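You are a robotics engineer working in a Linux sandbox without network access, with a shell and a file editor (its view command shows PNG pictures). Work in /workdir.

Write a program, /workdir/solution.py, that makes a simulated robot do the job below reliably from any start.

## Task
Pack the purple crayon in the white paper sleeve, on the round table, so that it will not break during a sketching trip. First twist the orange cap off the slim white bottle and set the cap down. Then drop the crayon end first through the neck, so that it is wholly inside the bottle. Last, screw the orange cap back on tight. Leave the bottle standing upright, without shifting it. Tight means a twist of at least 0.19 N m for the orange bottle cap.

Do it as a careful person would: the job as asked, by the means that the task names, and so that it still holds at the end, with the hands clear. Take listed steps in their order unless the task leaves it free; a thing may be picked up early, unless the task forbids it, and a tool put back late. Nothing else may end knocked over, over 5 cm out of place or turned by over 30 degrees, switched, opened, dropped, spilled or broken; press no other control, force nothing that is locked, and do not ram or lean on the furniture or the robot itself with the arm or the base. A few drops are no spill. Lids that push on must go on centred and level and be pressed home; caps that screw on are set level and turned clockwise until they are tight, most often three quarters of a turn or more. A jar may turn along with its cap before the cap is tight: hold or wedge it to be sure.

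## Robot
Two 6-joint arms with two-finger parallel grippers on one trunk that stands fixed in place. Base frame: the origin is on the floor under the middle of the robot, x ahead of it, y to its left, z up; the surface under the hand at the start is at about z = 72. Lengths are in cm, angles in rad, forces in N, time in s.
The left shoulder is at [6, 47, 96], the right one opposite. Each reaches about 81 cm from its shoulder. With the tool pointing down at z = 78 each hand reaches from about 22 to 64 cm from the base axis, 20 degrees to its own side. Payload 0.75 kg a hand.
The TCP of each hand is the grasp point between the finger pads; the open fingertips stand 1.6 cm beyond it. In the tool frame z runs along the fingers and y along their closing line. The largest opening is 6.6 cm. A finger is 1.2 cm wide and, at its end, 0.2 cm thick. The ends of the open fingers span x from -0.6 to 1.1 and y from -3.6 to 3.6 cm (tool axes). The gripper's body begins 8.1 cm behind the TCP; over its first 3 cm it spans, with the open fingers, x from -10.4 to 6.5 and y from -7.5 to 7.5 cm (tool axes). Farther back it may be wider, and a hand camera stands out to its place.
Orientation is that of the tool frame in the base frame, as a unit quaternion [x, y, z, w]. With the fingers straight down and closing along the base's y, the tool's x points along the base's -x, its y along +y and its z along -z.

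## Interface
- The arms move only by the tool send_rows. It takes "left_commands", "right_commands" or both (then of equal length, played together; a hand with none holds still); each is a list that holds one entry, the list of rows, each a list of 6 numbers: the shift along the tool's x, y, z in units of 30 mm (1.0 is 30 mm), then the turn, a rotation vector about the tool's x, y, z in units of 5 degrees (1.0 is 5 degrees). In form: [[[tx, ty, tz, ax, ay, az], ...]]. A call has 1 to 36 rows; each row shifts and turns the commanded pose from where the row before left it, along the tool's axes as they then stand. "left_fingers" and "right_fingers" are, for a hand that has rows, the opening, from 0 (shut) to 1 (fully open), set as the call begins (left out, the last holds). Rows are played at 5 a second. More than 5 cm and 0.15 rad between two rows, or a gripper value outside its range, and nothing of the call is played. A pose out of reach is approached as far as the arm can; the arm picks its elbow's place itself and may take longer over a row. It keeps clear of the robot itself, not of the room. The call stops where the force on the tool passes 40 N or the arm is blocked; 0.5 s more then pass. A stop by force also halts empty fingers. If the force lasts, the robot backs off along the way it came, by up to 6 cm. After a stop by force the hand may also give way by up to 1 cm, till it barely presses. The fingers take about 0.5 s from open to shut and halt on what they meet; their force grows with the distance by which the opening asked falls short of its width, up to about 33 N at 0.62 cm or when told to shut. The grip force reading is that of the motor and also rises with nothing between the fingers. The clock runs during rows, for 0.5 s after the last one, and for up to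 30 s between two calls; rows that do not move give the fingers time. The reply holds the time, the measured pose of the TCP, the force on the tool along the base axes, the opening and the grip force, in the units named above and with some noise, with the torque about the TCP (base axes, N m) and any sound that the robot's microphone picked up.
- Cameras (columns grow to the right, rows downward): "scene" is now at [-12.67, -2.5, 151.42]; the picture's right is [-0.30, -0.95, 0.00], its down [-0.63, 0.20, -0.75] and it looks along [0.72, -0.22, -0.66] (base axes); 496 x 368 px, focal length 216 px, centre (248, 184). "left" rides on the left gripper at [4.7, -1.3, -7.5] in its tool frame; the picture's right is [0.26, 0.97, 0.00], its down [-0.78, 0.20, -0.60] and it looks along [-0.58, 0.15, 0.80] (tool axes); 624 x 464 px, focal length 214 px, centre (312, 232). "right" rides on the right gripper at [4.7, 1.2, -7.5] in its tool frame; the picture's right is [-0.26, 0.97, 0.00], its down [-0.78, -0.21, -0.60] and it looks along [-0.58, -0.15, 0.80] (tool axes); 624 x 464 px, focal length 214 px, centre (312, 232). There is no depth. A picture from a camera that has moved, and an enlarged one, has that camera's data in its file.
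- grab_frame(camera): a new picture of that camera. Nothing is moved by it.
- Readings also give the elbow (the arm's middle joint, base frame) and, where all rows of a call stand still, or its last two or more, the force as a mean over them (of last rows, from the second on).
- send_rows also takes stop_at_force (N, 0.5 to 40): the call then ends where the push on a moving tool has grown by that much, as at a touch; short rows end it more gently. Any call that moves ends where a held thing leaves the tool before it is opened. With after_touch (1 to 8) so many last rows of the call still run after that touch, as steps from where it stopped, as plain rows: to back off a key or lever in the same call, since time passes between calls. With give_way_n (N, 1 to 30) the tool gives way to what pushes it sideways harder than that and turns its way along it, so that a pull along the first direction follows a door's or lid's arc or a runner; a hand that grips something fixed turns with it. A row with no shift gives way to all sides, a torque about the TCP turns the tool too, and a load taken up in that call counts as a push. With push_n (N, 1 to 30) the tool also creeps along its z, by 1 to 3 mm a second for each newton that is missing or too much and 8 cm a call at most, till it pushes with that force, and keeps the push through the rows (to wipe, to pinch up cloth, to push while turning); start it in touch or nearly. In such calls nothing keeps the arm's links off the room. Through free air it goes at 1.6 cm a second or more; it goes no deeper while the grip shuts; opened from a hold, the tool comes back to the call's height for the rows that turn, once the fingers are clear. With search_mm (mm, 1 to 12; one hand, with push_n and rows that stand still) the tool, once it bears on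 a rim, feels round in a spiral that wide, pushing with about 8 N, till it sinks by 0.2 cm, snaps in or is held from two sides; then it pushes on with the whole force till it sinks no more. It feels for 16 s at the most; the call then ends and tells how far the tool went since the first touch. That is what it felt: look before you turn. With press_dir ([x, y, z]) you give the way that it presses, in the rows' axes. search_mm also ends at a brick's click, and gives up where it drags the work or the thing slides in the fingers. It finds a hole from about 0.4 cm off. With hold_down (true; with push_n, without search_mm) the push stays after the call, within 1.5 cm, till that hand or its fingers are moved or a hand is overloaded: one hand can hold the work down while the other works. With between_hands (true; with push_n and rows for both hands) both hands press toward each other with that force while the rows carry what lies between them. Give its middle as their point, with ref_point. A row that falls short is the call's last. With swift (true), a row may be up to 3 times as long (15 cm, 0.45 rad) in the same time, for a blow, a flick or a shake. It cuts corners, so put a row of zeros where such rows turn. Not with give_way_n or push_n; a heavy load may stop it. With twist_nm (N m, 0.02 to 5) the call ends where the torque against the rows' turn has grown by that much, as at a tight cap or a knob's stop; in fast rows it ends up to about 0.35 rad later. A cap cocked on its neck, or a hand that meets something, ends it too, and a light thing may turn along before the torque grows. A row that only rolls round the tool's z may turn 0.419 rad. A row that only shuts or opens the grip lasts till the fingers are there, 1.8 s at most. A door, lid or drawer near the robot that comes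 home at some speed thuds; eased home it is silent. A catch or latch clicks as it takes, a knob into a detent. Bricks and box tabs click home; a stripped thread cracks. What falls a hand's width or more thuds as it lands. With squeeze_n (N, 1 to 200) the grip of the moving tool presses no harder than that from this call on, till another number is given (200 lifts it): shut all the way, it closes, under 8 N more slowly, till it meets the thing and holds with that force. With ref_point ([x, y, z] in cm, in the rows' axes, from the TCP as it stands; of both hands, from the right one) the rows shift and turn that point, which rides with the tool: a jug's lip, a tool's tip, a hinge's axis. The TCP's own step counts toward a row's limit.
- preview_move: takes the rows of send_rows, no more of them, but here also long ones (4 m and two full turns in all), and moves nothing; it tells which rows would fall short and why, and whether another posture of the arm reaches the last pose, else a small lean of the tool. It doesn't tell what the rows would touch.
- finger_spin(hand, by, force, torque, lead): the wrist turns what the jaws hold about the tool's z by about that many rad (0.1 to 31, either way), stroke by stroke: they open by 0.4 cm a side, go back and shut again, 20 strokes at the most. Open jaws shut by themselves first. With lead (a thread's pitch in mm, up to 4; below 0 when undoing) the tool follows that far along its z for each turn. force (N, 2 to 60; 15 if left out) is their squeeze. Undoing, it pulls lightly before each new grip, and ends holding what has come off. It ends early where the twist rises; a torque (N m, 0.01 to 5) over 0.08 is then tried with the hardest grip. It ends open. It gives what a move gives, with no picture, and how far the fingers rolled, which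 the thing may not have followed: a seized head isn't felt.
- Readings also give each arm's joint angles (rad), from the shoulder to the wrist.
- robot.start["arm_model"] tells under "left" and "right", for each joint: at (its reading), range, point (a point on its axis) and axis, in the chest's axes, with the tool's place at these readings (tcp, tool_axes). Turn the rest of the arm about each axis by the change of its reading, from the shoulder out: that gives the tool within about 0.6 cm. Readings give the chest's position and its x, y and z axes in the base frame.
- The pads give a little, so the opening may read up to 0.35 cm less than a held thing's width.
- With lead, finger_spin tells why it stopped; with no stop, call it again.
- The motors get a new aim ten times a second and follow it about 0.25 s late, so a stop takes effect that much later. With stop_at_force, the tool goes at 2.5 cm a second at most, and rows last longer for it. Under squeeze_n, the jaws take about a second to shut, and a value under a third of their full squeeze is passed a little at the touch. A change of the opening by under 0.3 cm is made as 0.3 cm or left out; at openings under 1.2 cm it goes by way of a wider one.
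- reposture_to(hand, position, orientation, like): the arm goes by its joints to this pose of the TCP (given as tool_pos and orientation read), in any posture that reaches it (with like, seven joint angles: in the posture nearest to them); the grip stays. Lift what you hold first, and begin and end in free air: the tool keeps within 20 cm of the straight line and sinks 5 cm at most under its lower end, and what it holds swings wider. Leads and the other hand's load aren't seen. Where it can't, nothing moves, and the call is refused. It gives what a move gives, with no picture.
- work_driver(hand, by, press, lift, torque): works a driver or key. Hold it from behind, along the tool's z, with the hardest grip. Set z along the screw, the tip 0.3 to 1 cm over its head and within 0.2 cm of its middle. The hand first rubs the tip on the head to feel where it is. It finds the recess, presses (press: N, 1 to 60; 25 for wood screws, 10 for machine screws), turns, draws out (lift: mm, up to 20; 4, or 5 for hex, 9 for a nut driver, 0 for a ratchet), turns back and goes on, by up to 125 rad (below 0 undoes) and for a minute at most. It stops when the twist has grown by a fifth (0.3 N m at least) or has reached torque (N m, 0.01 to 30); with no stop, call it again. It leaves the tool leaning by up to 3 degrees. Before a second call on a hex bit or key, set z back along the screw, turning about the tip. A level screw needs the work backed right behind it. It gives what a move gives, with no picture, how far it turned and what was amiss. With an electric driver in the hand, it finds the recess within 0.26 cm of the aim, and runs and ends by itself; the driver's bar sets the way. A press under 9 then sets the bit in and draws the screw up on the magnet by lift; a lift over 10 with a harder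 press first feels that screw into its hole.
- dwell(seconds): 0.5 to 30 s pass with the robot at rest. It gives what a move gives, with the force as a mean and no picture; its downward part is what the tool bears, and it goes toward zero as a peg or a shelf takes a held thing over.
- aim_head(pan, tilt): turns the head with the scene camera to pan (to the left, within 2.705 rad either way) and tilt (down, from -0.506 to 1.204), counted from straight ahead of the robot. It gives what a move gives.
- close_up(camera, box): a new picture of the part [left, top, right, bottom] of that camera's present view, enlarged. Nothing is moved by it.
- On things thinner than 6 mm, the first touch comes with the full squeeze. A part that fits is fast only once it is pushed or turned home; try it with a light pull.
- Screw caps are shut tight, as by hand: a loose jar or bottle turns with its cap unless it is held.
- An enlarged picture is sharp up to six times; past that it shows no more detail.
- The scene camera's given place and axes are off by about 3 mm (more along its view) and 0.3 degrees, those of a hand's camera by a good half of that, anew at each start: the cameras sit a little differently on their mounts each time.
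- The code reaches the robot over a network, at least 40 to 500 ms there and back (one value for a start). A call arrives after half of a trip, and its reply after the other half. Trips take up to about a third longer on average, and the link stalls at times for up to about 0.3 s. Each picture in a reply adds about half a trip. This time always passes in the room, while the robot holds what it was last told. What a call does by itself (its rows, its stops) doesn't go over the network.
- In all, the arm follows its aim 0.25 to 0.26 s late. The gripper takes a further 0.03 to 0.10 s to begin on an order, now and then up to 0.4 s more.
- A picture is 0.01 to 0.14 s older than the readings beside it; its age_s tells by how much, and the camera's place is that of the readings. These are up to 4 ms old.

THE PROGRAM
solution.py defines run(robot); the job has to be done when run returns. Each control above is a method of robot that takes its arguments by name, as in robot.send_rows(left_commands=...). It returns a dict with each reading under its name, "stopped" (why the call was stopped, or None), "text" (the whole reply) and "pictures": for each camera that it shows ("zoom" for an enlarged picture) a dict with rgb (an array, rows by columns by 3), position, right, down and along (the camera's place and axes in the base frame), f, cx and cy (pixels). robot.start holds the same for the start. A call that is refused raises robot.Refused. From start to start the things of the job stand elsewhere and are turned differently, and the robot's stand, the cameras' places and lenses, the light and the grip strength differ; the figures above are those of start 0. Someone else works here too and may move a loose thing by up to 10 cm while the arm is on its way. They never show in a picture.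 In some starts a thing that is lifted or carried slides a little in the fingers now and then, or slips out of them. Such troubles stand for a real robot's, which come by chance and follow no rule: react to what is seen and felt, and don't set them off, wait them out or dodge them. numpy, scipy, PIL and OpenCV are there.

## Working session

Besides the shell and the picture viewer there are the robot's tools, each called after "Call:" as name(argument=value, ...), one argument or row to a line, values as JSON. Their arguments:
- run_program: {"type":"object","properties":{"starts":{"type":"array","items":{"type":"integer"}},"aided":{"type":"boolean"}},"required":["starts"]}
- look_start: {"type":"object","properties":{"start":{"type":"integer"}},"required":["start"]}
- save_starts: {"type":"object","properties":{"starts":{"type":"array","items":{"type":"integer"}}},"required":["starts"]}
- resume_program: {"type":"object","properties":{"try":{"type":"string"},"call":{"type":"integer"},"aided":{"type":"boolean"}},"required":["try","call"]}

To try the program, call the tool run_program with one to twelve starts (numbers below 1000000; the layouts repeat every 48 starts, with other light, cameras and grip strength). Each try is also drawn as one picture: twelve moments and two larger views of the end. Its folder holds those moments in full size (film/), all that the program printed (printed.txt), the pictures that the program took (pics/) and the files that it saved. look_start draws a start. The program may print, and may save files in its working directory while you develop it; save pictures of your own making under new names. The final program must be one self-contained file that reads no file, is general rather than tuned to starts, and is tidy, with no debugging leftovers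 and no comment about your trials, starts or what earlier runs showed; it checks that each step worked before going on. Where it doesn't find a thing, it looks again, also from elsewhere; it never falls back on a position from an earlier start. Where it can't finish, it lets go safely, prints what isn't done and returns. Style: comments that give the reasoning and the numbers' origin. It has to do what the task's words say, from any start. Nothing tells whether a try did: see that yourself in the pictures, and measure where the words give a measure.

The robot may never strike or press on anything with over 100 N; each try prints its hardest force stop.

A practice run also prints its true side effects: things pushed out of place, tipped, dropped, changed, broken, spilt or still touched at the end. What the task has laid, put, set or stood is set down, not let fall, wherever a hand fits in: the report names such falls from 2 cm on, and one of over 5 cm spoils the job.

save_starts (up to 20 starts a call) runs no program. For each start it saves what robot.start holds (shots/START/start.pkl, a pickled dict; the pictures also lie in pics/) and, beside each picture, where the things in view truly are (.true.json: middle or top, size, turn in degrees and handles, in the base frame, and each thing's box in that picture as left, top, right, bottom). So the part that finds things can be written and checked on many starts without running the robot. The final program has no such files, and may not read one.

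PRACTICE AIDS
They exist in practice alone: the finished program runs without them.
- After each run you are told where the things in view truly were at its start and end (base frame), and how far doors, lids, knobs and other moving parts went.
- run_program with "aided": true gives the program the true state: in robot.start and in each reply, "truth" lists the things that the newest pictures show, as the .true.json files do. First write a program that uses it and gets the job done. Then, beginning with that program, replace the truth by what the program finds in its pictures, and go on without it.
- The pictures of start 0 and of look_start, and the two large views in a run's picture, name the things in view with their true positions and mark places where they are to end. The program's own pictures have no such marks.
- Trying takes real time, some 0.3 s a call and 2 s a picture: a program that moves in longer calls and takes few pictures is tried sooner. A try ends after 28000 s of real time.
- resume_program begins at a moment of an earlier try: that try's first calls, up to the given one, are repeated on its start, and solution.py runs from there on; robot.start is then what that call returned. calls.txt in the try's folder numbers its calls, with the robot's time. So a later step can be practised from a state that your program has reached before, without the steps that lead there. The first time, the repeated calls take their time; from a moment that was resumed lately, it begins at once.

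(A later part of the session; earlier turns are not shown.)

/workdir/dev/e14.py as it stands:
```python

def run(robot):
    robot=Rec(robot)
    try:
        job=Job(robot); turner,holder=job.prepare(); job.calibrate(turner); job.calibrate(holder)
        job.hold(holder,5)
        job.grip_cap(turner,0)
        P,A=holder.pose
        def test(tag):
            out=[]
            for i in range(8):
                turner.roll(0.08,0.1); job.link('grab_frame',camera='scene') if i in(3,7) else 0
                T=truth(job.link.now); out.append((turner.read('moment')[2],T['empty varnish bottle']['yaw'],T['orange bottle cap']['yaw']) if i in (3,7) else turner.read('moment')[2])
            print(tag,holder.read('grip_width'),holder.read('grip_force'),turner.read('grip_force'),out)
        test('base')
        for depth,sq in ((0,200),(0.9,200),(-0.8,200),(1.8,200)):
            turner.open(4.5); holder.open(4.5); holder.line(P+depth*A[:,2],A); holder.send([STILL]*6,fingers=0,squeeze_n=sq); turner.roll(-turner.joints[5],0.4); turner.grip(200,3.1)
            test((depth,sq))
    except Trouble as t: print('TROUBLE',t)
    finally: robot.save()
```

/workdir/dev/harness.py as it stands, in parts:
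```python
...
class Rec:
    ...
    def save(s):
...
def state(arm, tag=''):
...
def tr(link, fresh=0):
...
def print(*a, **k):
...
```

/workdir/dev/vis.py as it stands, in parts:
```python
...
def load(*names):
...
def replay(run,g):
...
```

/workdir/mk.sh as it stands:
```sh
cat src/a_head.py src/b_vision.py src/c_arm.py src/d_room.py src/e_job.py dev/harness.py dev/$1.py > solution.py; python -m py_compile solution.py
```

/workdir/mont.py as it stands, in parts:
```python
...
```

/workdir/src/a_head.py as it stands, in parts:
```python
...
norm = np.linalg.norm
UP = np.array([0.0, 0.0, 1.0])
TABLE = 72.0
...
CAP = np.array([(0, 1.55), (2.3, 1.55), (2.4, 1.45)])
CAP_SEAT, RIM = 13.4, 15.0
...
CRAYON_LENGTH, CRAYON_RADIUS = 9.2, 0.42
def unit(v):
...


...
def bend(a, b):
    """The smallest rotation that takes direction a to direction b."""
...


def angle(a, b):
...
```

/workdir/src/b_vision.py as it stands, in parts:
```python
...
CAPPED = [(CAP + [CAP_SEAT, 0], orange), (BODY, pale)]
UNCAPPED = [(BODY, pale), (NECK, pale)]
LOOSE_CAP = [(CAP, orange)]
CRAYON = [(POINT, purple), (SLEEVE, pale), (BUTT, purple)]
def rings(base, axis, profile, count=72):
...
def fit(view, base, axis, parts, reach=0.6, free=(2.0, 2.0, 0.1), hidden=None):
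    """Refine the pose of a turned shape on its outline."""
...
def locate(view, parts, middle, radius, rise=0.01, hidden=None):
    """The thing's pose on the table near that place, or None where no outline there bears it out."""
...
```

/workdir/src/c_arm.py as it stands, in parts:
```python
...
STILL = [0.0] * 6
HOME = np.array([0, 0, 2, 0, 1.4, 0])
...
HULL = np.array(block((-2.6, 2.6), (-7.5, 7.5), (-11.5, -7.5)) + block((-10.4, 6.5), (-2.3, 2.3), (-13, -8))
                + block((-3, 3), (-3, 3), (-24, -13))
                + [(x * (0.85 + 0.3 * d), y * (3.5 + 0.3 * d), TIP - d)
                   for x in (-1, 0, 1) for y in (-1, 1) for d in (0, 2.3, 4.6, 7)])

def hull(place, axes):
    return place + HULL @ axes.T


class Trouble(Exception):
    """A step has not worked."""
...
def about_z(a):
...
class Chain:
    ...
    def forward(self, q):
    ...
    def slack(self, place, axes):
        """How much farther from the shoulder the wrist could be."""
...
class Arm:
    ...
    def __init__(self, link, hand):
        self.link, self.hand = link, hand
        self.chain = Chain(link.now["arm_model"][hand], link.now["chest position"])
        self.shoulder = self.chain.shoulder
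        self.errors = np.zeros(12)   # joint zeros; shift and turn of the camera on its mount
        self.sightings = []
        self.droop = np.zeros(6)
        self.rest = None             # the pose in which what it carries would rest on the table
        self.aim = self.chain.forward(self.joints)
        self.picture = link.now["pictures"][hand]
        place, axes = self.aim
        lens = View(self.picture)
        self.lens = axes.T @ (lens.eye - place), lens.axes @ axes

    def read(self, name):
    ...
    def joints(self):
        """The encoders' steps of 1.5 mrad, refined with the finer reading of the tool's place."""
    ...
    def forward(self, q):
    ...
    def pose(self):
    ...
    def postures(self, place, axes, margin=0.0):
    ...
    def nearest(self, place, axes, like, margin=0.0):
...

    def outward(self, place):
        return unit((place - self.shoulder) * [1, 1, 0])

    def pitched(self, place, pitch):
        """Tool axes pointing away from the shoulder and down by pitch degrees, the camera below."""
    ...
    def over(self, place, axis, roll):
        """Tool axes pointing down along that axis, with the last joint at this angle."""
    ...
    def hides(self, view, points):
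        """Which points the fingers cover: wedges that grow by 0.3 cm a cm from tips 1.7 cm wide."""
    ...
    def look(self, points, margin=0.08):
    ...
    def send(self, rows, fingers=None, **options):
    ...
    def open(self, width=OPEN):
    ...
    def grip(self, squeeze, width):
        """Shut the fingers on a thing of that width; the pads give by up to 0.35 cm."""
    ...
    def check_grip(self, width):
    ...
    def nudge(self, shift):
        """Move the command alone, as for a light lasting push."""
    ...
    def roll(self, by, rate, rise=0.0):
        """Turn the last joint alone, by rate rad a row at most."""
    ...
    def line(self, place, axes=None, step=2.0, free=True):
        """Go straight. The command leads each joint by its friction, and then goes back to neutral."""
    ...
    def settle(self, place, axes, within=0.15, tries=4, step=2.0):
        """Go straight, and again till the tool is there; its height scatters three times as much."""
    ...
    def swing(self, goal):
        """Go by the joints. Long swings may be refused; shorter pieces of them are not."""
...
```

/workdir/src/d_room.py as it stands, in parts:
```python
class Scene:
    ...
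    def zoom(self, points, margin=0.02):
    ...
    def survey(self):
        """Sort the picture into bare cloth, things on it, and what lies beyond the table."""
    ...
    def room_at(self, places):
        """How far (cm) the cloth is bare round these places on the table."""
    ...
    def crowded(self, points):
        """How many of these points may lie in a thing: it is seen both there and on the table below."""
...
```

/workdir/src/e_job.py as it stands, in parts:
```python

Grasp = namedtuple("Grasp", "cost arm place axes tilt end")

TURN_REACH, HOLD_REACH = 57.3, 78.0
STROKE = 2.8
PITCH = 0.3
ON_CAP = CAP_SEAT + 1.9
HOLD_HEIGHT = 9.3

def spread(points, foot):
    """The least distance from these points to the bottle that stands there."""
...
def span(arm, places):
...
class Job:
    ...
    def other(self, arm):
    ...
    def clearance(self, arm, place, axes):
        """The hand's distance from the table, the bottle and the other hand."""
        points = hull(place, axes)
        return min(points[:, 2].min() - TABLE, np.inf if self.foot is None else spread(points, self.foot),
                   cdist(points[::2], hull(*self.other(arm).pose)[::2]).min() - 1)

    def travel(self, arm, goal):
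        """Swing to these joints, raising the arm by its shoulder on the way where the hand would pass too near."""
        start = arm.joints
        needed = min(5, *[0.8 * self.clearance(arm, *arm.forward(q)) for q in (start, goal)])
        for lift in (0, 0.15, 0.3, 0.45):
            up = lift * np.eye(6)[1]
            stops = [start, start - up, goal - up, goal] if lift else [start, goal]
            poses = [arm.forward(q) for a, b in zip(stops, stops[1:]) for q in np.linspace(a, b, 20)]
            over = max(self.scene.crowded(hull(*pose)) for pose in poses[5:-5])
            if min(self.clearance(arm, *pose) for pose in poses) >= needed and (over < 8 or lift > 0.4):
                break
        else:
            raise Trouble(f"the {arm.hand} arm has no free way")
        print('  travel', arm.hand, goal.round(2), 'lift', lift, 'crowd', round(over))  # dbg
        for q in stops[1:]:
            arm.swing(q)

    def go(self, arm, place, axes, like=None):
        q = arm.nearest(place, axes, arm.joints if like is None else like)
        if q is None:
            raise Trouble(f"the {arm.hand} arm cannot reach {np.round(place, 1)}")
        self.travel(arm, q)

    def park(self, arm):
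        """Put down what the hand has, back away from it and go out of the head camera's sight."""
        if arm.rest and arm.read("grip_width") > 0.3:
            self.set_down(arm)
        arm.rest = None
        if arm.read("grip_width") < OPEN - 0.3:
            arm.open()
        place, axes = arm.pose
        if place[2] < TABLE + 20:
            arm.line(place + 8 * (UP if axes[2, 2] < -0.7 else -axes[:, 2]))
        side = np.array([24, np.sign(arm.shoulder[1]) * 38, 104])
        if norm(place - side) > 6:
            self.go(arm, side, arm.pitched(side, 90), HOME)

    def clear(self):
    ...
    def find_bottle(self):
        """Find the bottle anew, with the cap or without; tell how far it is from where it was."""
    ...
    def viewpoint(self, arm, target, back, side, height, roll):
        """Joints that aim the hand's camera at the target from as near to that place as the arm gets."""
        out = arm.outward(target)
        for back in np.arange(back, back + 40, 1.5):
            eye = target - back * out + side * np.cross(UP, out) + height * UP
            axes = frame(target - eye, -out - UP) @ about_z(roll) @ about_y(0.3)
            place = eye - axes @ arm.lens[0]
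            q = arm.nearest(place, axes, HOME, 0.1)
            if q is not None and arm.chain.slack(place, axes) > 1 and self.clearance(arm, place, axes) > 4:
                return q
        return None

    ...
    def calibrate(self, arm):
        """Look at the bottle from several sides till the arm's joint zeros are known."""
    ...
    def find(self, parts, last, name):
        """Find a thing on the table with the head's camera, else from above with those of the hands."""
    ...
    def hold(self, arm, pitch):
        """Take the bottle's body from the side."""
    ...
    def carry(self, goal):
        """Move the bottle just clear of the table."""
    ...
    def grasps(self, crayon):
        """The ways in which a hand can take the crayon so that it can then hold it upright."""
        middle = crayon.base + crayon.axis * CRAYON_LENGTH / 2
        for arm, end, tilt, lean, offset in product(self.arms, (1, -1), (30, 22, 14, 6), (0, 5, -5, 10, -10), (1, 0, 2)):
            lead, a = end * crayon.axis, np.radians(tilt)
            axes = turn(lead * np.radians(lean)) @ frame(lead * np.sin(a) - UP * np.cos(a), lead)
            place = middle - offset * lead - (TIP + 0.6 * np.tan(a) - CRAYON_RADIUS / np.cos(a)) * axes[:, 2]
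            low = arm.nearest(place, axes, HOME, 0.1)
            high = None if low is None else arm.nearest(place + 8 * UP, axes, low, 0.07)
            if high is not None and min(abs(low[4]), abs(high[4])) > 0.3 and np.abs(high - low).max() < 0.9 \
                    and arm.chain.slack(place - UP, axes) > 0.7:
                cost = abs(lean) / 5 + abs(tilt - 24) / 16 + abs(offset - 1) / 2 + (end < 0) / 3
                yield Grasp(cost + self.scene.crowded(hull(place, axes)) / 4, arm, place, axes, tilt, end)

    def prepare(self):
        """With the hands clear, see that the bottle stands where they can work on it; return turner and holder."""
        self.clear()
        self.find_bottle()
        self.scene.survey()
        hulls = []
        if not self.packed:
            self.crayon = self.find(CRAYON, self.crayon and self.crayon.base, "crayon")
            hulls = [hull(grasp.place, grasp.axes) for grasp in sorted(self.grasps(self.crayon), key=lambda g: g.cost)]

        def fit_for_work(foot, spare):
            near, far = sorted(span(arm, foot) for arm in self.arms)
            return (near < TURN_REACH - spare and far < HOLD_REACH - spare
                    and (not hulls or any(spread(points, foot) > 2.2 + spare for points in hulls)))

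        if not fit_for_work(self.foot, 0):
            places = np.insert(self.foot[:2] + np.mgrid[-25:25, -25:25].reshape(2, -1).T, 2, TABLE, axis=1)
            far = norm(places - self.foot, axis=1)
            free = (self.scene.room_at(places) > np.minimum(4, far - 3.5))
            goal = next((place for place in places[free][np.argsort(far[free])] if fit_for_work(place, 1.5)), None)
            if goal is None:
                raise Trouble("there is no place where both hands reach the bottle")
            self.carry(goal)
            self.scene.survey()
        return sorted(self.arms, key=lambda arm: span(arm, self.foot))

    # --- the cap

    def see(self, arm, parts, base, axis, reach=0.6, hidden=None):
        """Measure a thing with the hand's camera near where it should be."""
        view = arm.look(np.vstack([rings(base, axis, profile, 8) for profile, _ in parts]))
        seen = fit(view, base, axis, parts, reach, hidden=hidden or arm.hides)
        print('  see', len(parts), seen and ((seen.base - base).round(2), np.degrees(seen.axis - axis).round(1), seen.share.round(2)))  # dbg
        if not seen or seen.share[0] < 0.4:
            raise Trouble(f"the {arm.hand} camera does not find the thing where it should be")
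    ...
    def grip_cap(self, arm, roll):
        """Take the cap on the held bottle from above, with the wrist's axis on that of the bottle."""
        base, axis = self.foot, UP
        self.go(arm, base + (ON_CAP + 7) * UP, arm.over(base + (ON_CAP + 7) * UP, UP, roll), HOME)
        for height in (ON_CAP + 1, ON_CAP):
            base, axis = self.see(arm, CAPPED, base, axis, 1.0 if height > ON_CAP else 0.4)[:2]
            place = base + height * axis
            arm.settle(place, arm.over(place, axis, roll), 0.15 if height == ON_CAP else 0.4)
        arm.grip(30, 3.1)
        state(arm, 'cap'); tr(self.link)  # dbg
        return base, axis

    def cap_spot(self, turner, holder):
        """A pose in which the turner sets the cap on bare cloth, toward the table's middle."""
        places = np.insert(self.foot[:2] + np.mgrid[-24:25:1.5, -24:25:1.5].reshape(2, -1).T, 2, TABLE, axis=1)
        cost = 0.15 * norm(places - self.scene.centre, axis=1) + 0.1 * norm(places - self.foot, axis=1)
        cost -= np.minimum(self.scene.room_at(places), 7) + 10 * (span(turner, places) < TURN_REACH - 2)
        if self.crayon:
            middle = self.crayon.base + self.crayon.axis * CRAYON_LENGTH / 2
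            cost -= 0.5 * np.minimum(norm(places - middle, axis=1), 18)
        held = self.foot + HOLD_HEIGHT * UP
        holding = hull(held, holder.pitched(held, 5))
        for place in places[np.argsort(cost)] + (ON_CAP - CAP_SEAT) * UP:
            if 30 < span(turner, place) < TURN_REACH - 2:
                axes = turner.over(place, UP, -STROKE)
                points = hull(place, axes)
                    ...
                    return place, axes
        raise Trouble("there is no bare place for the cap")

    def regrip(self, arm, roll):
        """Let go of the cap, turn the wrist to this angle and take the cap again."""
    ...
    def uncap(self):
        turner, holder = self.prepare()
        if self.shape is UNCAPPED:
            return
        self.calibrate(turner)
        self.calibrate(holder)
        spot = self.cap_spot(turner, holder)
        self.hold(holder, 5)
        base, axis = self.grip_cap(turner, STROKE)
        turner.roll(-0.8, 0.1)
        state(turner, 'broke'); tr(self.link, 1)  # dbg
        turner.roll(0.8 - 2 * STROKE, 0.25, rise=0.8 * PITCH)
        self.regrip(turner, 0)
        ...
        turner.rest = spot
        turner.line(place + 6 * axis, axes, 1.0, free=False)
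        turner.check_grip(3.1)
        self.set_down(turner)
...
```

```bash
cd /workdir; python - <<'E'
import pickle,numpy as np,glob
np.set_printoptions(precision=2,suppress=True,linewidth=200)
D=[]
for f in glob.glob('runs/01[03689]*/log.pkl')+glob.glob('runs/00*/log.pkl'):
    for l in pickle.load(open(f,'rb')):
        if l[0] in('reposture_to','send_rows'):
            for h in('left','right'):
                if l[2].get('hand')==h or h+'_commands' in l[2]:
                    D.append((l[3][h+'_joint angles'][3],np.linalg.norm(l[3][h+'_contact_force'])))
D=np.array(D)
for a,b in zip([0,.4,.5,.55,.6,.65,.7,.8,.9,1,1.2],[.4,.5,.55,.6,.65,.7,.8,.9,1,1.2,3]):
    m=(D[:,0]>=a)&(D[:,0]<b)
    if m.any(): print(a,b,'slack %.1f'%(60.6*(1-np.cos(((a+b)/2-.196)/2))),m.sum(),np.percentile(D[m,1],[50,90,100]))
E
```

```text
0.55 0.6 slack 1.1 14 [10.63 29.08 36.45]
0.6 0.65 slack 1.4 20 [10.67 31.29 33.89]
0.65 0.7 slack 1.7 12 [26.68 29.42 29.87]
0.7 0.8 slack 2.3 29 [26.33 30.9  32.31]
0.8 0.9 slack 3.2 10 [25.72 30.11 31.26]
0.9 1 slack 4.3 20 [24.19 28.82 30.14]
1 1.2 slack 6.1 85 [15.21 24.84 26.74]
1.2 3 slack 25.4 721 [ 8.97 16.09 24.99]
```

```bash
cd /workdir; python - <<'E'
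s=open('src/e_job.py').read()
a=s.index('    def travel(self'); b=s.index('    def go(self')
s=s[:a]+'''    def travel(self, arm, goal):
        """Swing to these joints, by way of raised and drawn-in poses where the hand would pass too near."""
        def raised(q, lift):
            place, axes = arm.forward(q)
            higher = arm.nearest(place + lift * (UP - 0.6 * arm.outward(place)), axes, q, 0.05)
            return [higher] if lift and place[2] < TABLE + 30 and higher is not None else []

        start = arm.joints
        needed = min(4, *[0.8 * self.clearance(arm, *arm.forward(q)) for q in (start, goal)])
        for lifts in sorted(product((0, 6, 12, 18), repeat=2), key=sum):
            stops = [start, *raised(start, lifts[0]), *raised(goal, lifts[1]), goal]
            if all(self.clearance(arm, *arm.forward(q)) >= needed
                   for a, b in zip(stops, stops[1:]) for q in np.linspace(a, b, 25)):
                print('  travel', arm.hand, goal.round(2), 'lift', lifts)  # dbg
                for q in stops[1:]:
                    arm.swing(q)
                return
        raise Trouble(f"the {arm.hand} arm has no free way")

'''+s[b:]
s=s.replace("arm.chain.slack(place, axes) > 1 and","arm.chain.slack(place, axes) > 3.5 and")
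s=s.replace("""        self.go(arm, base + (ON_CAP + 7) * UP, arm.over(base + (ON_CAP + 7) * UP, UP, roll), HOME)
""","""        place = base + (ON_CAP + 5.5) * UP - 2.5 * arm.outward(base)
        self.go(arm, place, arm.over(place, UP, roll), HOME)
""")
s=s.replace("""        turner.line(place + 6 * axis, axes, 1.0, free=False)
""","""        turner.line(place + 2.6 * axis, axes, 0.7, free=False)
        turner.line(place + 6 * axis - 3 * turner.outward(place), axes, free=False)
""")
open('src/e_job.py','w').write(s)
s=open('dev/e14.py').read()
a=s.index("        test('base')"); b=s.index("    except")
s=s[:a]+'''        for press in (1.6,0.8,0):
            turner.nudge(-press*UP); test(press); state(turner); state(holder)
            turner.open(4.5); holder.open(4.5); turner.nudge(press*UP); holder.send([STILL]*6,fingers=0,squeeze_n=200); turner.roll(-turner.joints[5],0.4); turner.grip(200,3.1)
'''+s[b:]
open('dev/e14.py','w').write(s)
E
sh mk.sh e14
```

```text
(no output)
```

Call:
run_program(
  starts=[17,26],
  aided=true,
)

```text
start 17: the program ran to its end; ended at 132 s after 102 calls; force stops 0; side effects: varnish bottle is still touched; varnish bottle/cap is still touched; picture: runs/020_start17/film.png
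truly, at the start (base frame, cm): empty varnish bottle middle [44.5, -10.5, 79.5], turned -29.0 degrees; crayon middle [32.9, -6.2, 72.4], turned -58.0 degrees; orange bottle cap middle [44.5, -10.5, 86.6], turned -29.0 degrees; narrow white paintbrush middle [58.6, 7.6, 79.2], turned -157.0 degrees; wide orange flat paintbrush middle [61.9, 14.6, 83.9], turned -107.0 degrees; white bottle cap middle [26.4, -43.6, 73.1], turned -135.0 degrees; black round paintbrush middle [63.5, 4.9, 84.4], turned -153.0 degrees; capped round paintbrush middle [64.9, 6.4, 85.7], turned -147.0 degrees; dark flat paintbrush middle [63.4, 13.2, 83.5], turned -115.0 degrees; wide white paintbrush middle [61.6, 7.6, 79.3], turned -138.0 degrees; fine round paintbrush middle [63.8, 6.0, 83.2], turned -130.0 degrees; small dark flat paintbrush middle [62.9, 12.4, 81.7], turned -114.0 degrees; medium flat paintbrush middle [63.7, 11.4, 82.1], turned -99.0 degrees; brown round paintbrush middle [64.2, 6.4, 82.8], turned -130.0 degrees; orange round paintbrush middle [65.0, 8.5, 84.0], turned -142.0 degrees; red brush pot middle [59.7, 9.0, 77.0], turned -135.0 degrees
truly, at the end (base frame, cm): empty varnish bottle middle [43.1, -9.8, 79.6], turned -99.0 degrees; crayon middle [32.9, -6.2, 72.4], turned -58.0 degrees; orange bottle cap middle [43.2, -10.2, 86.7], turned -99.0 degrees; narrow white paintbrush middle [58.6, 7.6, 79.2], turned -157.0 degrees; dark putty eraser middle [65.4, -6.4, 72.9]; black round paintbrush middle [63.5, 4.9, 84.4], turned -153.0 degrees; wide white paintbrush middle [61.6, 7.6, 79.3], turned -138.0 degrees; fine round paintbrush middle [63.8, 6.0, 83.2], turned -130.0 degrees; linseed oil bottle middle [69.2, -16.3, 79.1], turned -170.0 degrees; brown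 round paintbrush middle [64.2, 6.4, 82.8], turned -130.0 degrees; red brush pot middle [59.7, 9.0, 77.0], turned -135.0 degrees; capped round paintbrush middle [64.9, 6.4, 85.7], turned -147.0 degrees; orange round paintbrush middle [65.0, 8.5, 84.0], turned -142.0 degrees; medium flat paintbrush middle [63.7, 11.4, 82.1], turned -99.0 degrees; small dark flat paintbrush middle [62.9, 12.4, 81.7], turned -114.0 degrees; dark flat paintbrush middle [63.4, 13.2, 83.5], turned -115.0 degrees
truly, parts that move: charcoal box tray slides from 0 (shut) to 82 (open) mm: 0 at the start, 0 to 0 on the way, 0 at the end

start 26: the program ran to its end; ended at 46 s after 40 calls; force stops 0; side effects: none; picture: runs/020_start26/film.png
truly, at the start (base frame, cm): empty varnish bottle middle [50.2, -17.0, 79.5], turned 134.0 degrees; crayon middle [36.4, -11.0, 72.4], turned 130.0 degrees; orange bottle cap middle [50.2, -17.0, 86.6], turned 134.0 degrees; white bottle cap middle [30.0, -47.1, 73.1], turned -135.0 degrees; narrow white paintbrush middle [62.2, 4.0, 79.2], turned -157.0 degrees; tube cap middle [58.2, -52.6, 73.1], turned 130.0 degrees; paint tube middle [54.6, -55.6, 72.7], turned 130.0 degrees; water tub middle [39.7, -66.0, 78.2], turned -153.0 degrees; wide orange flat paintbrush middle [65.4, 11.1, 83.9], turned -107.0 degrees; black round paintbrush middle [67.0, 1.4, 84.4], turned -153.0 degrees; paint tube middle [65.2, -46.0, 72.7], turned 131.0 degrees; tube cap middle [59.8, -54.3, 73.1], turned 130.0 degrees; capped round paintbrush middle [68.4, 2.9, 85.7], turned -147.0 degrees; wide white paintbrush middle [65.2, 4.1, 79.3], turned -138.0 degrees; paint tube middle [56.2, -57.4, 72.7], turned 130.0 degrees; dark flat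 paintbrush middle [66.9, 9.7, 83.5], turned -115.0 degrees
truly, at the end (base frame, cm): empty varnish bottle middle [50.2, -17.0, 79.5], turned 134.0 degrees; crayon middle [36.4, -11.0, 72.4], turned 130.0 degrees; orange bottle cap middle [50.2, -17.0, 86.6], turned 134.0 degrees; narrow white paintbrush middle [62.2, 4.0, 79.2], turned -157.0 degrees; dark putty eraser middle [69.0, -9.9, 72.9]; black round paintbrush middle [67.0, 1.4, 84.4], turned -153.0 degrees; wide white paintbrush middle [65.2, 4.1, 79.3], turned -138.0 degrees; red brush pot middle [63.2, 5.5, 77.0], turned -135.0 degrees; fine round paintbrush middle [67.3, 2.5, 83.2], turned -130.0 degrees; brown round paintbrush middle [67.7, 2.9, 82.8], turned -130.0 degrees; linseed oil bottle middle [72.8, -19.9, 79.1], turned -170.0 degrees; capped round paintbrush middle [68.4, 2.9, 85.7], turned -147.0 degrees; orange round paintbrush middle [68.5, 5.0, 84.0], turned -142.0 degrees; medium flat paintbrush middle [67.2, 7.9, 82.1], turned -99.0 degrees; small dark flat paintbrush middle [66.5, 8.9, 81.7], turned -114.0 degrees; dark flat paintbrush middle [66.9, 9.7, 83.5], turned -115.0 degrees
truly, parts that move: charcoal box tray slides from 0 (shut) to 82 (open) mm: 0 at the start, 0 to 0 on the way, 0 at the end
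```

```bash
cd /workdir; for r in runs/020*; do grep -v 'sight\|travel\|locate\|settle' $r/dbg.txt | tail -15| cut -c1-200; done
```

```text
#44 hold left t 58.4 pos [ 45.02 -10.76  81.51] F [-5.6, 9.1, 6.4] M [0.16, 0.13, 0.04] w 2.61 33.4 q [1.007, 1.052, 0.0, 1.351, -0.056, -0.785, -0.016]
   truth [('empty ', [44.6, -10.5, 79.5], -29.0, 0), ('orange', [44.6, -10.5, 86.6], -29.0, 0), ('crayon', [32.9, -6.2, 72.4], -58.0, 0)]
  see 2 (([0.23, 0.11, 0.19]), ([ 0.3,  0.4, -0. ]), ([0.85, 0.66]))
  see 2 (([0.1 , 0.06, 0.07]), ([-0.,  0., -0.]), ([0.84, 0.57]))
#51 cap right t 67.1 pos [ 45.43 -10.37  87.66] F [-7.9, -7.5, -1.0] M [0.36, -0.24, 0.01] w 2.97 33.9 q [0.763, 0.761, 0.0, 1.012, -0.052, 1.435, 0.003]
   truth [('empty ', [44.6, -10.6, 79.6], -29.0, 1), ('orange', [44.6, -10.5, 86.7], -29.0, 1), ('crayon', [32.9, -6.2, 72.4], -58.0, 0)]
1.6 2.49 32.8 33.0 [0.62, 0.59, 0.41, (0.45, -40.0, -40.0), 0.4, 0.42, 0.55, (0.57, -53.0, -54.0)]
#62  right t 79.1 pos [45.36 -9.91 87.52] F [1.8, 2.7, 9.6] M [-0.19, -0.01, 0.57] w 2.98 33.0 q [0.77, 0.75, 0.0, 1.037, -0.052, 1.393, 0.602]
#62  left t 79.1 pos [ 45.21 -10.72  81.48] F [2.1, 0.2, 1.7] M [0.38, 0.17, -0.55] w 2.49 32.8 q [1.005, 1.058, 0.0, 1.346, -0.058, -0.789, -0.016]
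0.8 2.4 33.1 33.0 [0.52, 0.53, 0.41, (0.47, -54.0, -55.0), 0.38, 0.4, 0.43, (0.42, -71.0, -71.0)]
#79  right t 100.8 pos [44.96 -9.64 87.67] F [-3.1, 2.0, 3.0] M [0.09, 0.04, 0.42] w 2.92 33.0 q [0.775, 0.756, 0.0, 1.023, -0.042, 1.414, 0.613]
#79  left t 100.8 pos [ 45.26 -10.73  81.56] F [2.5, -1.4, 2.5] M [0.06, -0.07, -0.4] w 2.4 33.1 q [1.005, 1.059, 0.0, 1.344, -0.049, -0.796, -0.03]
0 2.32 32.8 33.0 [0.3, 0.47, 0.49, (0.55, -79.0, -80.0), 0.29, 0.43, 0.42, (0.38, -97.0, -98.0)]
#96  right t 122.2 pos [44.69 -9.56 87.93] F [2.4, 8.4, 2.9] M [-0.15, 0.51, 0.38] w 2.94 33.0 q [0.777, 0.757, 0.0, 1.012, -0.035, 1.436, 0.613]
#96  left t 122.2 pos [ 45.05 -10.92  81.54] F [1.7, -2.6, -0.2] M [-0.14, -0.21, -0.36] w 2.32 32.8 q [1.011, 1.059, 0.0, 1.342, -0.045, -0.792, -0.028]
TROUBLE the left arm has no straight way to [ 50.1 -16.5  81.3]
```

```bash
cd /workdir; tail -12 runs/020_start26/dbg.txt | cut -c1-200; python - <<'E'
import sys; sys.path.insert(0,'dev')
from vis import *
g=load('a_head','b_vision','c_arm'); globals().update(g)
link,arms,T,it=replay('020_start26',g)
for i,n,k,r in it: pass
L=arms['left']; print(L.joints,L.pose)
p=np.array([50.1,-16.5,81.3]); print(L.chain.slack(p,L.pitched(p,5)),L.postures(p,L.pitched(p,5)),L.chain.upper,L.chain.fore,L.chain.nose,L.shoulder)
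E
```

```text
  travel left [-0.82  0.78  0.9  -0.47  0.97 -1.04] lift (0, 0)
  sight left (([ 0.08, -0.05,  0.02]), ([ 0.2, -0.2]), ([0.9 , 0.96])) 0.4 [ 0.3 -1.7  2.9 -1.3 -2.7 -0.3] [ 0.1  -0.1  -0.18]
  travel left [-1.2   0.67  0.93  0.46  1.17 -0.49] lift (0, 0)
  sight left (([-0.04, -0.  , -0.12]), ([-0.1, -0.4]), ([1., 1.])) 0.8 [ 0.2 -1.8  3.1 -1.2 -2.8 -0.6] [ 0.09 -0.1  -0.15]
  travel left [-0.94  0.77  0.99  0.    0.78  0.04] lift (0, 0)
  sight left (([-0.05,  0.07,  0.05]), ([-0. ,  0.1]), ([0.95, 0.99])) 0.4 [ 0.2 -1.7  3.  -1.2 -2.7 -0.6] [ 0.09 -0.1  -0.16]
  travel left [-0.47 -0.49  2.08  0.02  1.59  0.01] lift (0, 0)
    locate 2 (([ 50.08, -16.47,  72.  ]), ([1., 1.]))
  travel left [-0.97  1.06  1.35  0.02 -0.72  0.01] lift (0, 0)
    locate 2 (([ 50.09, -16.47,  72.  ]), ([1.  , 0.98]))
    settle left [ 0.12 -0.14  0.29] [-0.16  0.03  0.06]
TROUBLE the left arm has no straight way to [ 50.1 -16.5  81.3]
[-0.968  1.202  1.012  0.019 -0.532  0.009] (array([ 47.804, -14.052,  81.035]), array([[-0.042,  0.83 ,  0.556],
       [ 0.106,  0.557, -0.824],
       [-0.994,  0.024, -0.111]]))
1.7390349138108974 [] 30.58925464930454 29.996243098094805 19.971527232537824 [ 6.   46.98 96.01]
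```

```bash
cd /workdir; python - <<'E'
s=open('src/c_arm.py').read()
s=s.replace('''def hull(place, axes):
    return place + HULL @ axes.T


''','')
s=s.replace("        self.rest = None  ","        self.load = []               # points on what it carries, in the tool's axes\n        self.rest = None  ")
s=s.replace('''    def outward(self''','''    def hull(self, place, axes):
        return place + np.vstack([HULL, *self.load]) @ axes.T

    def outward(self''')
open('src/c_arm.py','w').write(s)

s=open('src/e_job.py').read()
s=s.replace("points = hull(place, axes)\n        return min(","points, other = arm.hull(place, axes), self.other(arm)\n        return min(").replace("hull(*self.other(arm).pose)","other.hull(*other.pose)")
s=s.replace("self.scene.crowded(hull(place, axes))","self.scene.crowded(arm.hull(place, axes))").replace("holding = hull(held, holder.pitched(held, 5))","holding = holder.hull(held, holder.pitched(held, HOLD_PITCH))").replace("points = hull(place, axes)\n                if spread","points = turner.hull(place, axes)\n                if spread")
s=s.replace("TURN_REACH, HOLD_REACH = 57.3, 78.0\n","").replace("HOLD_HEIGHT = 9.3","HOLD_HEIGHT, HOLD_PITCH = 9.3, 8").replace("TURN_REACH - 2","54")
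s=s.replace("        arm.rest = None\n        if arm.read","        arm.rest, arm.load = None, []\n        if arm.read")
a=s.index('    def prepare(self)'); b=s.index('    # --- the cap')
s=s[:a]+'''    def roles(self, foot):
        """The nearer hand turns the cap, the other holds the bottle."""
        return sorted(self.arms, key=lambda arm: span(arm, foot))

    def workable(self, foot, grasps, spare):
        """Whether both hands reach a bottle there and one can get at the crayon, with that much (cm) to spare."""
        turner, holder = self.roles(foot)
        top = foot + (ON_CAP + 2.6) * UP
        side = foot + HOLD_HEIGHT * UP + (0.3 + spare) * holder.outward(foot)
        return (turner.chain.slack(top, turner.pitched(top, 90)) > 1.5 + spare
                and holder.postures(side, holder.pitched(side, HOLD_PITCH))
                and (self.packed or any(spread(grasp.hull, foot) > 2.2 + spare for grasp in grasps)))

    def prepare(self):
        """Clear the hands, find the things and see that the bottle stands where it can be worked on."""
        self.clear()
        self.find_bottle()
        for _ in range(3):
            self.scene.survey()
            grasps = []
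            if not self.packed:
                self.crayon = self.find(CRAYON, self.crayon and self.crayon.base, "crayon")
                grasps = sorted(self.grasps(self.crayon), key=lambda grasp: grasp.cost)
            if not self.workable(self.foot, grasps, 0):
                places = np.insert(self.foot[:2] + np.mgrid[-25:25, -25:25].reshape(2, -1).T, 2, TABLE, axis=1)
                far = norm(places - self.foot, axis=1)
                free = self.scene.room_at(places) > np.minimum(4, far - 3.5)
                goal = next((p for p in places[free][np.argsort(far[free])] if self.workable(p, grasps, 1.5)), None)
                if goal is None:
                    break
                self.carry(goal)
            elif all(len(arm.sightings) >= 4 for arm in self.arms):
                return grasps
            for arm in self.roles(self.foot):
                self.calibrate(arm)
        raise Trouble("the bottle is not where both hands reach it")

'''+s[b:]
s=s.replace('"cost arm place axes tilt end"','"cost arm place axes hull tilt end"').replace("""                yield Grasp(cost + self.scene.crowded(arm.hull(place, axes)) / 4, arm, place, axes, tilt, end)""","""                points = arm.hull(place, axes)
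                yield Grasp(cost + self.scene.crowded(points) / 4, arm, place, axes, points, tilt, end)""")
s=s.replace("""        turner, holder = self.prepare()
        if self.shape is UNCAPPED:
            return
        self.calibrate(turner)
        self.calibrate(holder)
""","""        self.prepare()
        if self.shape is UNCAPPED:
            return
        turner, holder = self.roles(self.foot)
""").replace("self.hold(holder, 5)","self.hold(holder, HOLD_PITCH)")
s=s.replace("""        turner.roll(-0.8, 0.1)
""","""        turner.nudge(-axis)
        for _ in range(3):
            turner.roll(-0.2, 0.07)
        turner.nudge(axis)
""").replace("turner.roll(0.8 - 2 * STROKE","turner.roll(0.6 - 2 * STROKE")
s+='''
    def seat_cap(self, arm):
        """Pick the cap up and set it on the neck."""
        cap = self.find(LOOSE_CAP, self.cap, "cap")
        holder = self.other(arm)
        self.hold(holder, HOLD_PITCH)
        base, axis = cap.base, UP
        self.go(arm, base + 8 * UP, arm.over(base + 8 * UP, UP, -STROKE), HOME)
        for height in (3.0, ON_CAP - CAP_SEAT):
            seen = locate(arm.look([base], 0.35), LOOSE_CAP, base, 3, 0.4, arm.hides)
            if not seen:
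                raise Trouble("the cap is not where it was")
            base = seen.base
            arm.settle(base + height * UP, arm.over(base + height * UP, UP, -STROKE), 0.15 if height < 3 else 0.4)
        arm.grip(30, 3.1)
        state(arm, 'cap picked'); tr(self.link, 1)  # dbg
        arm.rest = place, axes = arm.pose
        arm.load = [axes.T @ (base - place)]
        arm.line(place + 6 * UP, free=False)
        place = self.foot + (RIM + 3.5 + ON_CAP - CAP_SEAT) * UP - 2 * arm.outward(self.foot)
        self.go(arm, place, arm.over(place, UP, -STROKE))
        base, axis, level = self.foot, UP, np.array([0, 0, -1.0])

        def hidden(view, points):
            sight = points[:, None] + np.linspace(0, 1, 120)[:, None] * (view.eye - points)[:, None] - cap.base
            height = sight @ cap.axis
            inside = (np.abs(height - 1.2) < 1.3) & (np.sum(sight ** 2, -1) - height ** 2 < 1.65 ** 2)
            return inside.any(1) | arm.hides(view, points)

        for attempt in range(8):
            arm.check_grip(3.1)
            place, axes = arm.pose
            view = arm.look(np.vstack([rings(base, axis, [(0, 1.5)], 8), rings(place + axes @ arm.load[0], UP, CAP, 8)]))
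            cap = fit(view, place + axes @ arm.load[0], axes @ level, LOOSE_CAP, 0.4, (0.3, 0.3, 0.02), arm.hides)
            body = fit(view, base, axis, UNCAPPED, 0.6, (0.5, 0.2, 0.03), hidden)
            if not cap or not body or cap.share[0] < 0.4 or body.share[0] < 0.4:
                raise Trouble("the camera does not show cap and bottle")
            arm.load, level = [axes.T @ (cap.base - place)], axes.T @ cap.axis
            base, axis = body.base, body.axis
            off = cap.base - base
            height, off = off @ axis, off - (off @ axis) * axis
            print('  seat', attempt, arm.load[0].round(2), np.degrees(level[:2]).round(1), 'off', off.round(2), round(height, 2), base.round(2), np.degrees(axis[:2]).round(1), cap.share.round(2), body.share.round(2)); tr(self.link)  # dbg
            if norm(off) > 0.1 or height > RIM + 1.4:
                axes = arm.over(base + (ON_CAP + 2.4) * axis, axis, -STROKE)
                arm.line(base + (RIM + 0.8) * axis - axes @ arm.load[0], axes, 1.0)
                continue
            arm.line(place - off - (height - CAP_SEAT + 0.2) * axis, axes, 0.4, free=False)
            sunk = height + (arm.pose[0] - place) @ axis
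            state(arm, 'seated %.2f' % sunk); tr(self.link, 1)  # dbg
            if sunk < RIM - 0.7:
                arm.rest, arm.load = None, []
                return
            arm.line(place, axes, 0.7, free=False)
        raise Trouble("the cap does not go over the neck")

    def recap(self):
        self.prepare()
        turner, holder = self.roles(self.foot)
        if self.shape is UNCAPPED:
            self.seat_cap(turner)
        else:
            self.hold(holder, HOLD_PITCH)
            self.grip_cap(turner, -STROKE)
        turned, twist = 0, 0
        while twist < 0.33:
            if turned > 15:
                raise Trouble("the cap does not get tight")
            if turner.joints[5] > STROKE - 0.2:
                self.regrip(turner, -STROKE)
            step = 0.3 if twist < 0.13 else 0.08
            turner.roll(step, 0.1, rise=-step * PITCH / 2 / np.pi)
            turned, twist = turned + step, -turner.read("moment") @ turner.pose[1][:, 2] if False else turner.read("moment")[2]
            print('   turn %.2f twist %.2f z %.2f' % (turned, twist, turner.pose[0][2]), turner.read('contact_force'))  # dbg
        tr(self.link, 1)  # dbg
        turner.roll(-0.05, 0.1)
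        self.clear()
        self.find_bottle()
        tr(self.link)  # dbg
        if self.shape is not CAPPED:
            raise Trouble("the cap is not on the bottle")

    # --- the crayon

    def pick_crayon(self, grasp):
        arm, crayon, place, axes = grasp.arm, self.crayon, grasp.place, grasp.axes
        self.go(arm, place + 8 * UP, axes, HOME)
        for height in (3.0, 1.0):
            middle = crayon.base + crayon.axis * CRAYON_LENGTH / 2
            view = arm.look([crayon.base, crayon.base + crayon.axis * CRAYON_LENGTH], 0.15)
            seen = locate(view, CRAYON, middle, 6, 0.4, arm.hides)
            if not seen or norm(seen.base - crayon.base) > 2 or angle(seen.axis, crayon.axis) > 8:
                raise Trouble("the crayon is not where it was")
            spin = bend(crayon.axis, seen.axis)
            crayon, place, axes = seen, seen.base + spin @ (place - crayon.base), spin @ axes
            if height == 1.0:
                arm.open(2.4)
            arm.settle(place + height * UP, axes, 0.3)
        arm.lower(place, axes)
        arm.grip(10, 2 * CRAYON_RADIUS)
        state(arm, 'crayon'); tr(self.link, 1)  # dbg
        arm.rest = place, axes = arm.pose
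        arm.load = [axes.T @ (crayon.base + s * crayon.axis - place) * [1, 0, 1] for s in (0, CRAYON_LENGTH)]
        arm.line(place + 8 * UP, step=1.0, free=False)
        self.measure_crayon(arm)

    def measure_crayon(self, arm):
        arm.check_grip(2 * CRAYON_RADIUS)
        place, axes = arm.pose
        butt, tip = place + arm.load @ axes.T
        view = arm.look([butt, tip], 0.15)
        seen = fit(view, butt, unit(tip - butt), CRAYON, 0.5, (0.5, 0.5, 0.1), arm.hides)
        arm.load = [axes.T @ (seen.base + s * seen.axis - place) for s in (0, CRAYON_LENGTH)]
        print('  in hand', np.round(arm.load, 2).tolist(), seen.share.round(2), (seen.base + 4.6 * seen.axis).round(2), arm.read('grip_width')); tr(self.link)  # dbg

    def upright(self, arm, grasp, yaw, goal):
        """The tool's pose that has the crayon hang straight down with its lower end at the goal."""
        upper, lower = arm.load[::grasp.end]
        axes = about_z(np.radians(yaw)) @ arm.pitched(goal, grasp.tilt)
        axes = bend(axes @ (lower - upper), -UP) @ axes
        return goal - axes @ lower, axes

    def pack(self):
        grasps = [grasp for grasp in self.prepare() if spread(grasp.hull, self.foot) > 2.2]
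        grasp = min(grasps, key=lambda grasp: grasp.cost - 0.5 * min(spread(grasp.hull, self.foot), 5))
        arm = grasp.arm
        print('grasp', arm.hand, grasp.cost, grasp.tilt, grasp.end, spread(grasp.hull, self.foot))  # dbg
        self.pick_crayon(grasp)
        mouth, back = self.foot + RIM * UP, -arm.outward(self.foot)

        def steers(yaw):
            poses = [self.upright(arm, grasp, yaw, mouth + way) for way in (2 * UP + 8 * back, UP, -3 * UP)]
            joints = [arm.nearest(*pose, 0 * HOME, 0.1) for pose in poses]
            return min(-1 if q is None else min(abs(q[4]), 0.35, q[2] - 0.3) for q in joints)

        yaw = max((0, 15, -15, 25, -25), key=steers)
        self.go(arm, *self.upright(arm, grasp, yaw, mouth + 2 * UP + 8 * back), 0 * HOME)
        self.link('grab_frame', camera=arm.hand)  # dbg
        self.measure_crayon(arm)
        self.find_bottle()
        mouth = self.foot + RIM * UP
        arm.settle(*self.upright(arm, grasp, yaw, mouth + 1.2 * UP))
        self.link('grab_frame', camera=arm.hand)  # dbg
        self.measure_crayon(arm)
        self.scene.zoom([mouth]); tr(self.link)  # dbg
        self.touched = True
        arm.line(*self.upright(arm, grasp, yaw, mouth - 3 * UP), 0.7)
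        self.link('grab_frame', camera=arm.hand); self.scene.zoom([mouth]); tr(self.link)  # dbg
        arm.rest = None
        arm.open(3)
        self.scene.zoom([mouth]); tr(self.link)  # dbg
        self.packed = True
        self.clear()
        self.find_bottle()
        turner = self.roles(self.foot)[0]  # dbg
        self.travel(turner, self.viewpoint(turner, mouth, 0.01, 0, 14, 0)); turner.look([mouth], 0.15); tr(self.link)  # dbg
'''
s=s.replace('''-turner.read("moment") @ turner.pose[1][:, 2] if False else ''','')
open('src/e_job.py','w').write(s)
E
cat > dev/e12.py <<'E'

def run(robot):
    robot=Rec(robot)
    try:
        job=Job(robot)
        print('== uncap'); job.uncap()
        print('== pack'); job.pack()
        print('== recap'); job.recap()
    except Trouble as t: print('TROUBLE',t)
    finally: robot.save()
E
sh mk.sh e12
```

```text
(no output)
```

Call:
run_program(
  starts=[13,26],
  aided=true,
)

```text
start 13: the program ran to its end; ended at 302 s after 186 calls; force stops 0; side effects: none; picture: runs/021_start13/film.png
truly, at the start (base frame, cm): empty varnish bottle middle [41.5, -10.8, 79.5], turned -142.0 degrees; crayon middle [48.8, 3.0, 72.4], turned -17.0 degrees; orange bottle cap middle [41.5, -10.8, 86.6], turned -142.0 degrees
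truly, at the end (base frame, cm): empty varnish bottle middle [41.5, -10.8, 79.5], turned -153.0 degrees; crayon middle [41.5, -11.0, 76.9], turned -37.0 degrees; white bottle cap middle [33.5, -43.6, 73.1], turned -135.0 degrees; orange bottle cap middle [41.5, -10.8, 86.6], turned 62.0 degrees; water tub middle [43.3, -62.5, 78.2], turned -153.0 degrees

start 26: the program ran to its end; ended at 272 s after 195 calls; force stops 0; side effects: none; picture: runs/021_start26/film.png
truly, at the start (base frame, cm): empty varnish bottle middle [50.2, -17.0, 79.5], turned 134.0 degrees; crayon middle [36.4, -11.0, 72.4], turned 130.0 degrees; orange bottle cap middle [50.2, -17.0, 86.6], turned 134.0 degrees; white bottle cap middle [30.0, -47.1, 73.1], turned -135.0 degrees; narrow white paintbrush middle [62.2, 4.0, 79.2], turned -157.0 degrees; tube cap middle [58.2, -52.6, 73.1], turned 130.0 degrees; paint tube middle [54.6, -55.6, 72.7], turned 130.0 degrees; water tub middle [39.7, -66.0, 78.2], turned -153.0 degrees; wide orange flat paintbrush middle [65.4, 11.1, 83.9], turned -107.0 degrees; black round paintbrush middle [67.0, 1.4, 84.4], turned -153.0 degrees; paint tube middle [65.2, -46.0, 72.7], turned 131.0 degrees; tube cap middle [59.8, -54.3, 73.1], turned 130.0 degrees; capped round paintbrush middle [68.4, 2.9, 85.7], turned -147.0 degrees; wide white paintbrush middle [65.2, 4.1, 79.3], turned -138.0 degrees; paint tube middle [56.2, -57.4, 72.7], turned 130.0 degrees; dark flat paintbrush middle [66.9, 9.7, 83.5], turned -115.0 degrees
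truly, at the end (base frame, cm): empty varnish bottle middle [47.4, -13.7, 79.5], turned 139.0 degrees; crayon middle [47.1, -13.5, 77.0], turned 151.0 degrees; white bottle cap middle [30.0, -47.1, 73.1], turned -135.0 degrees; orange bottle cap middle [47.4, -13.7, 86.6], turned -7.0 degrees; water tub middle [39.7, -66.0, 78.2], turned -153.0 degrees
truly, parts that move: charcoal box tray slides from 0 (shut) to 82 (open) mm: 0 at the start, 0 to 0 on the way, 0 at the end
```

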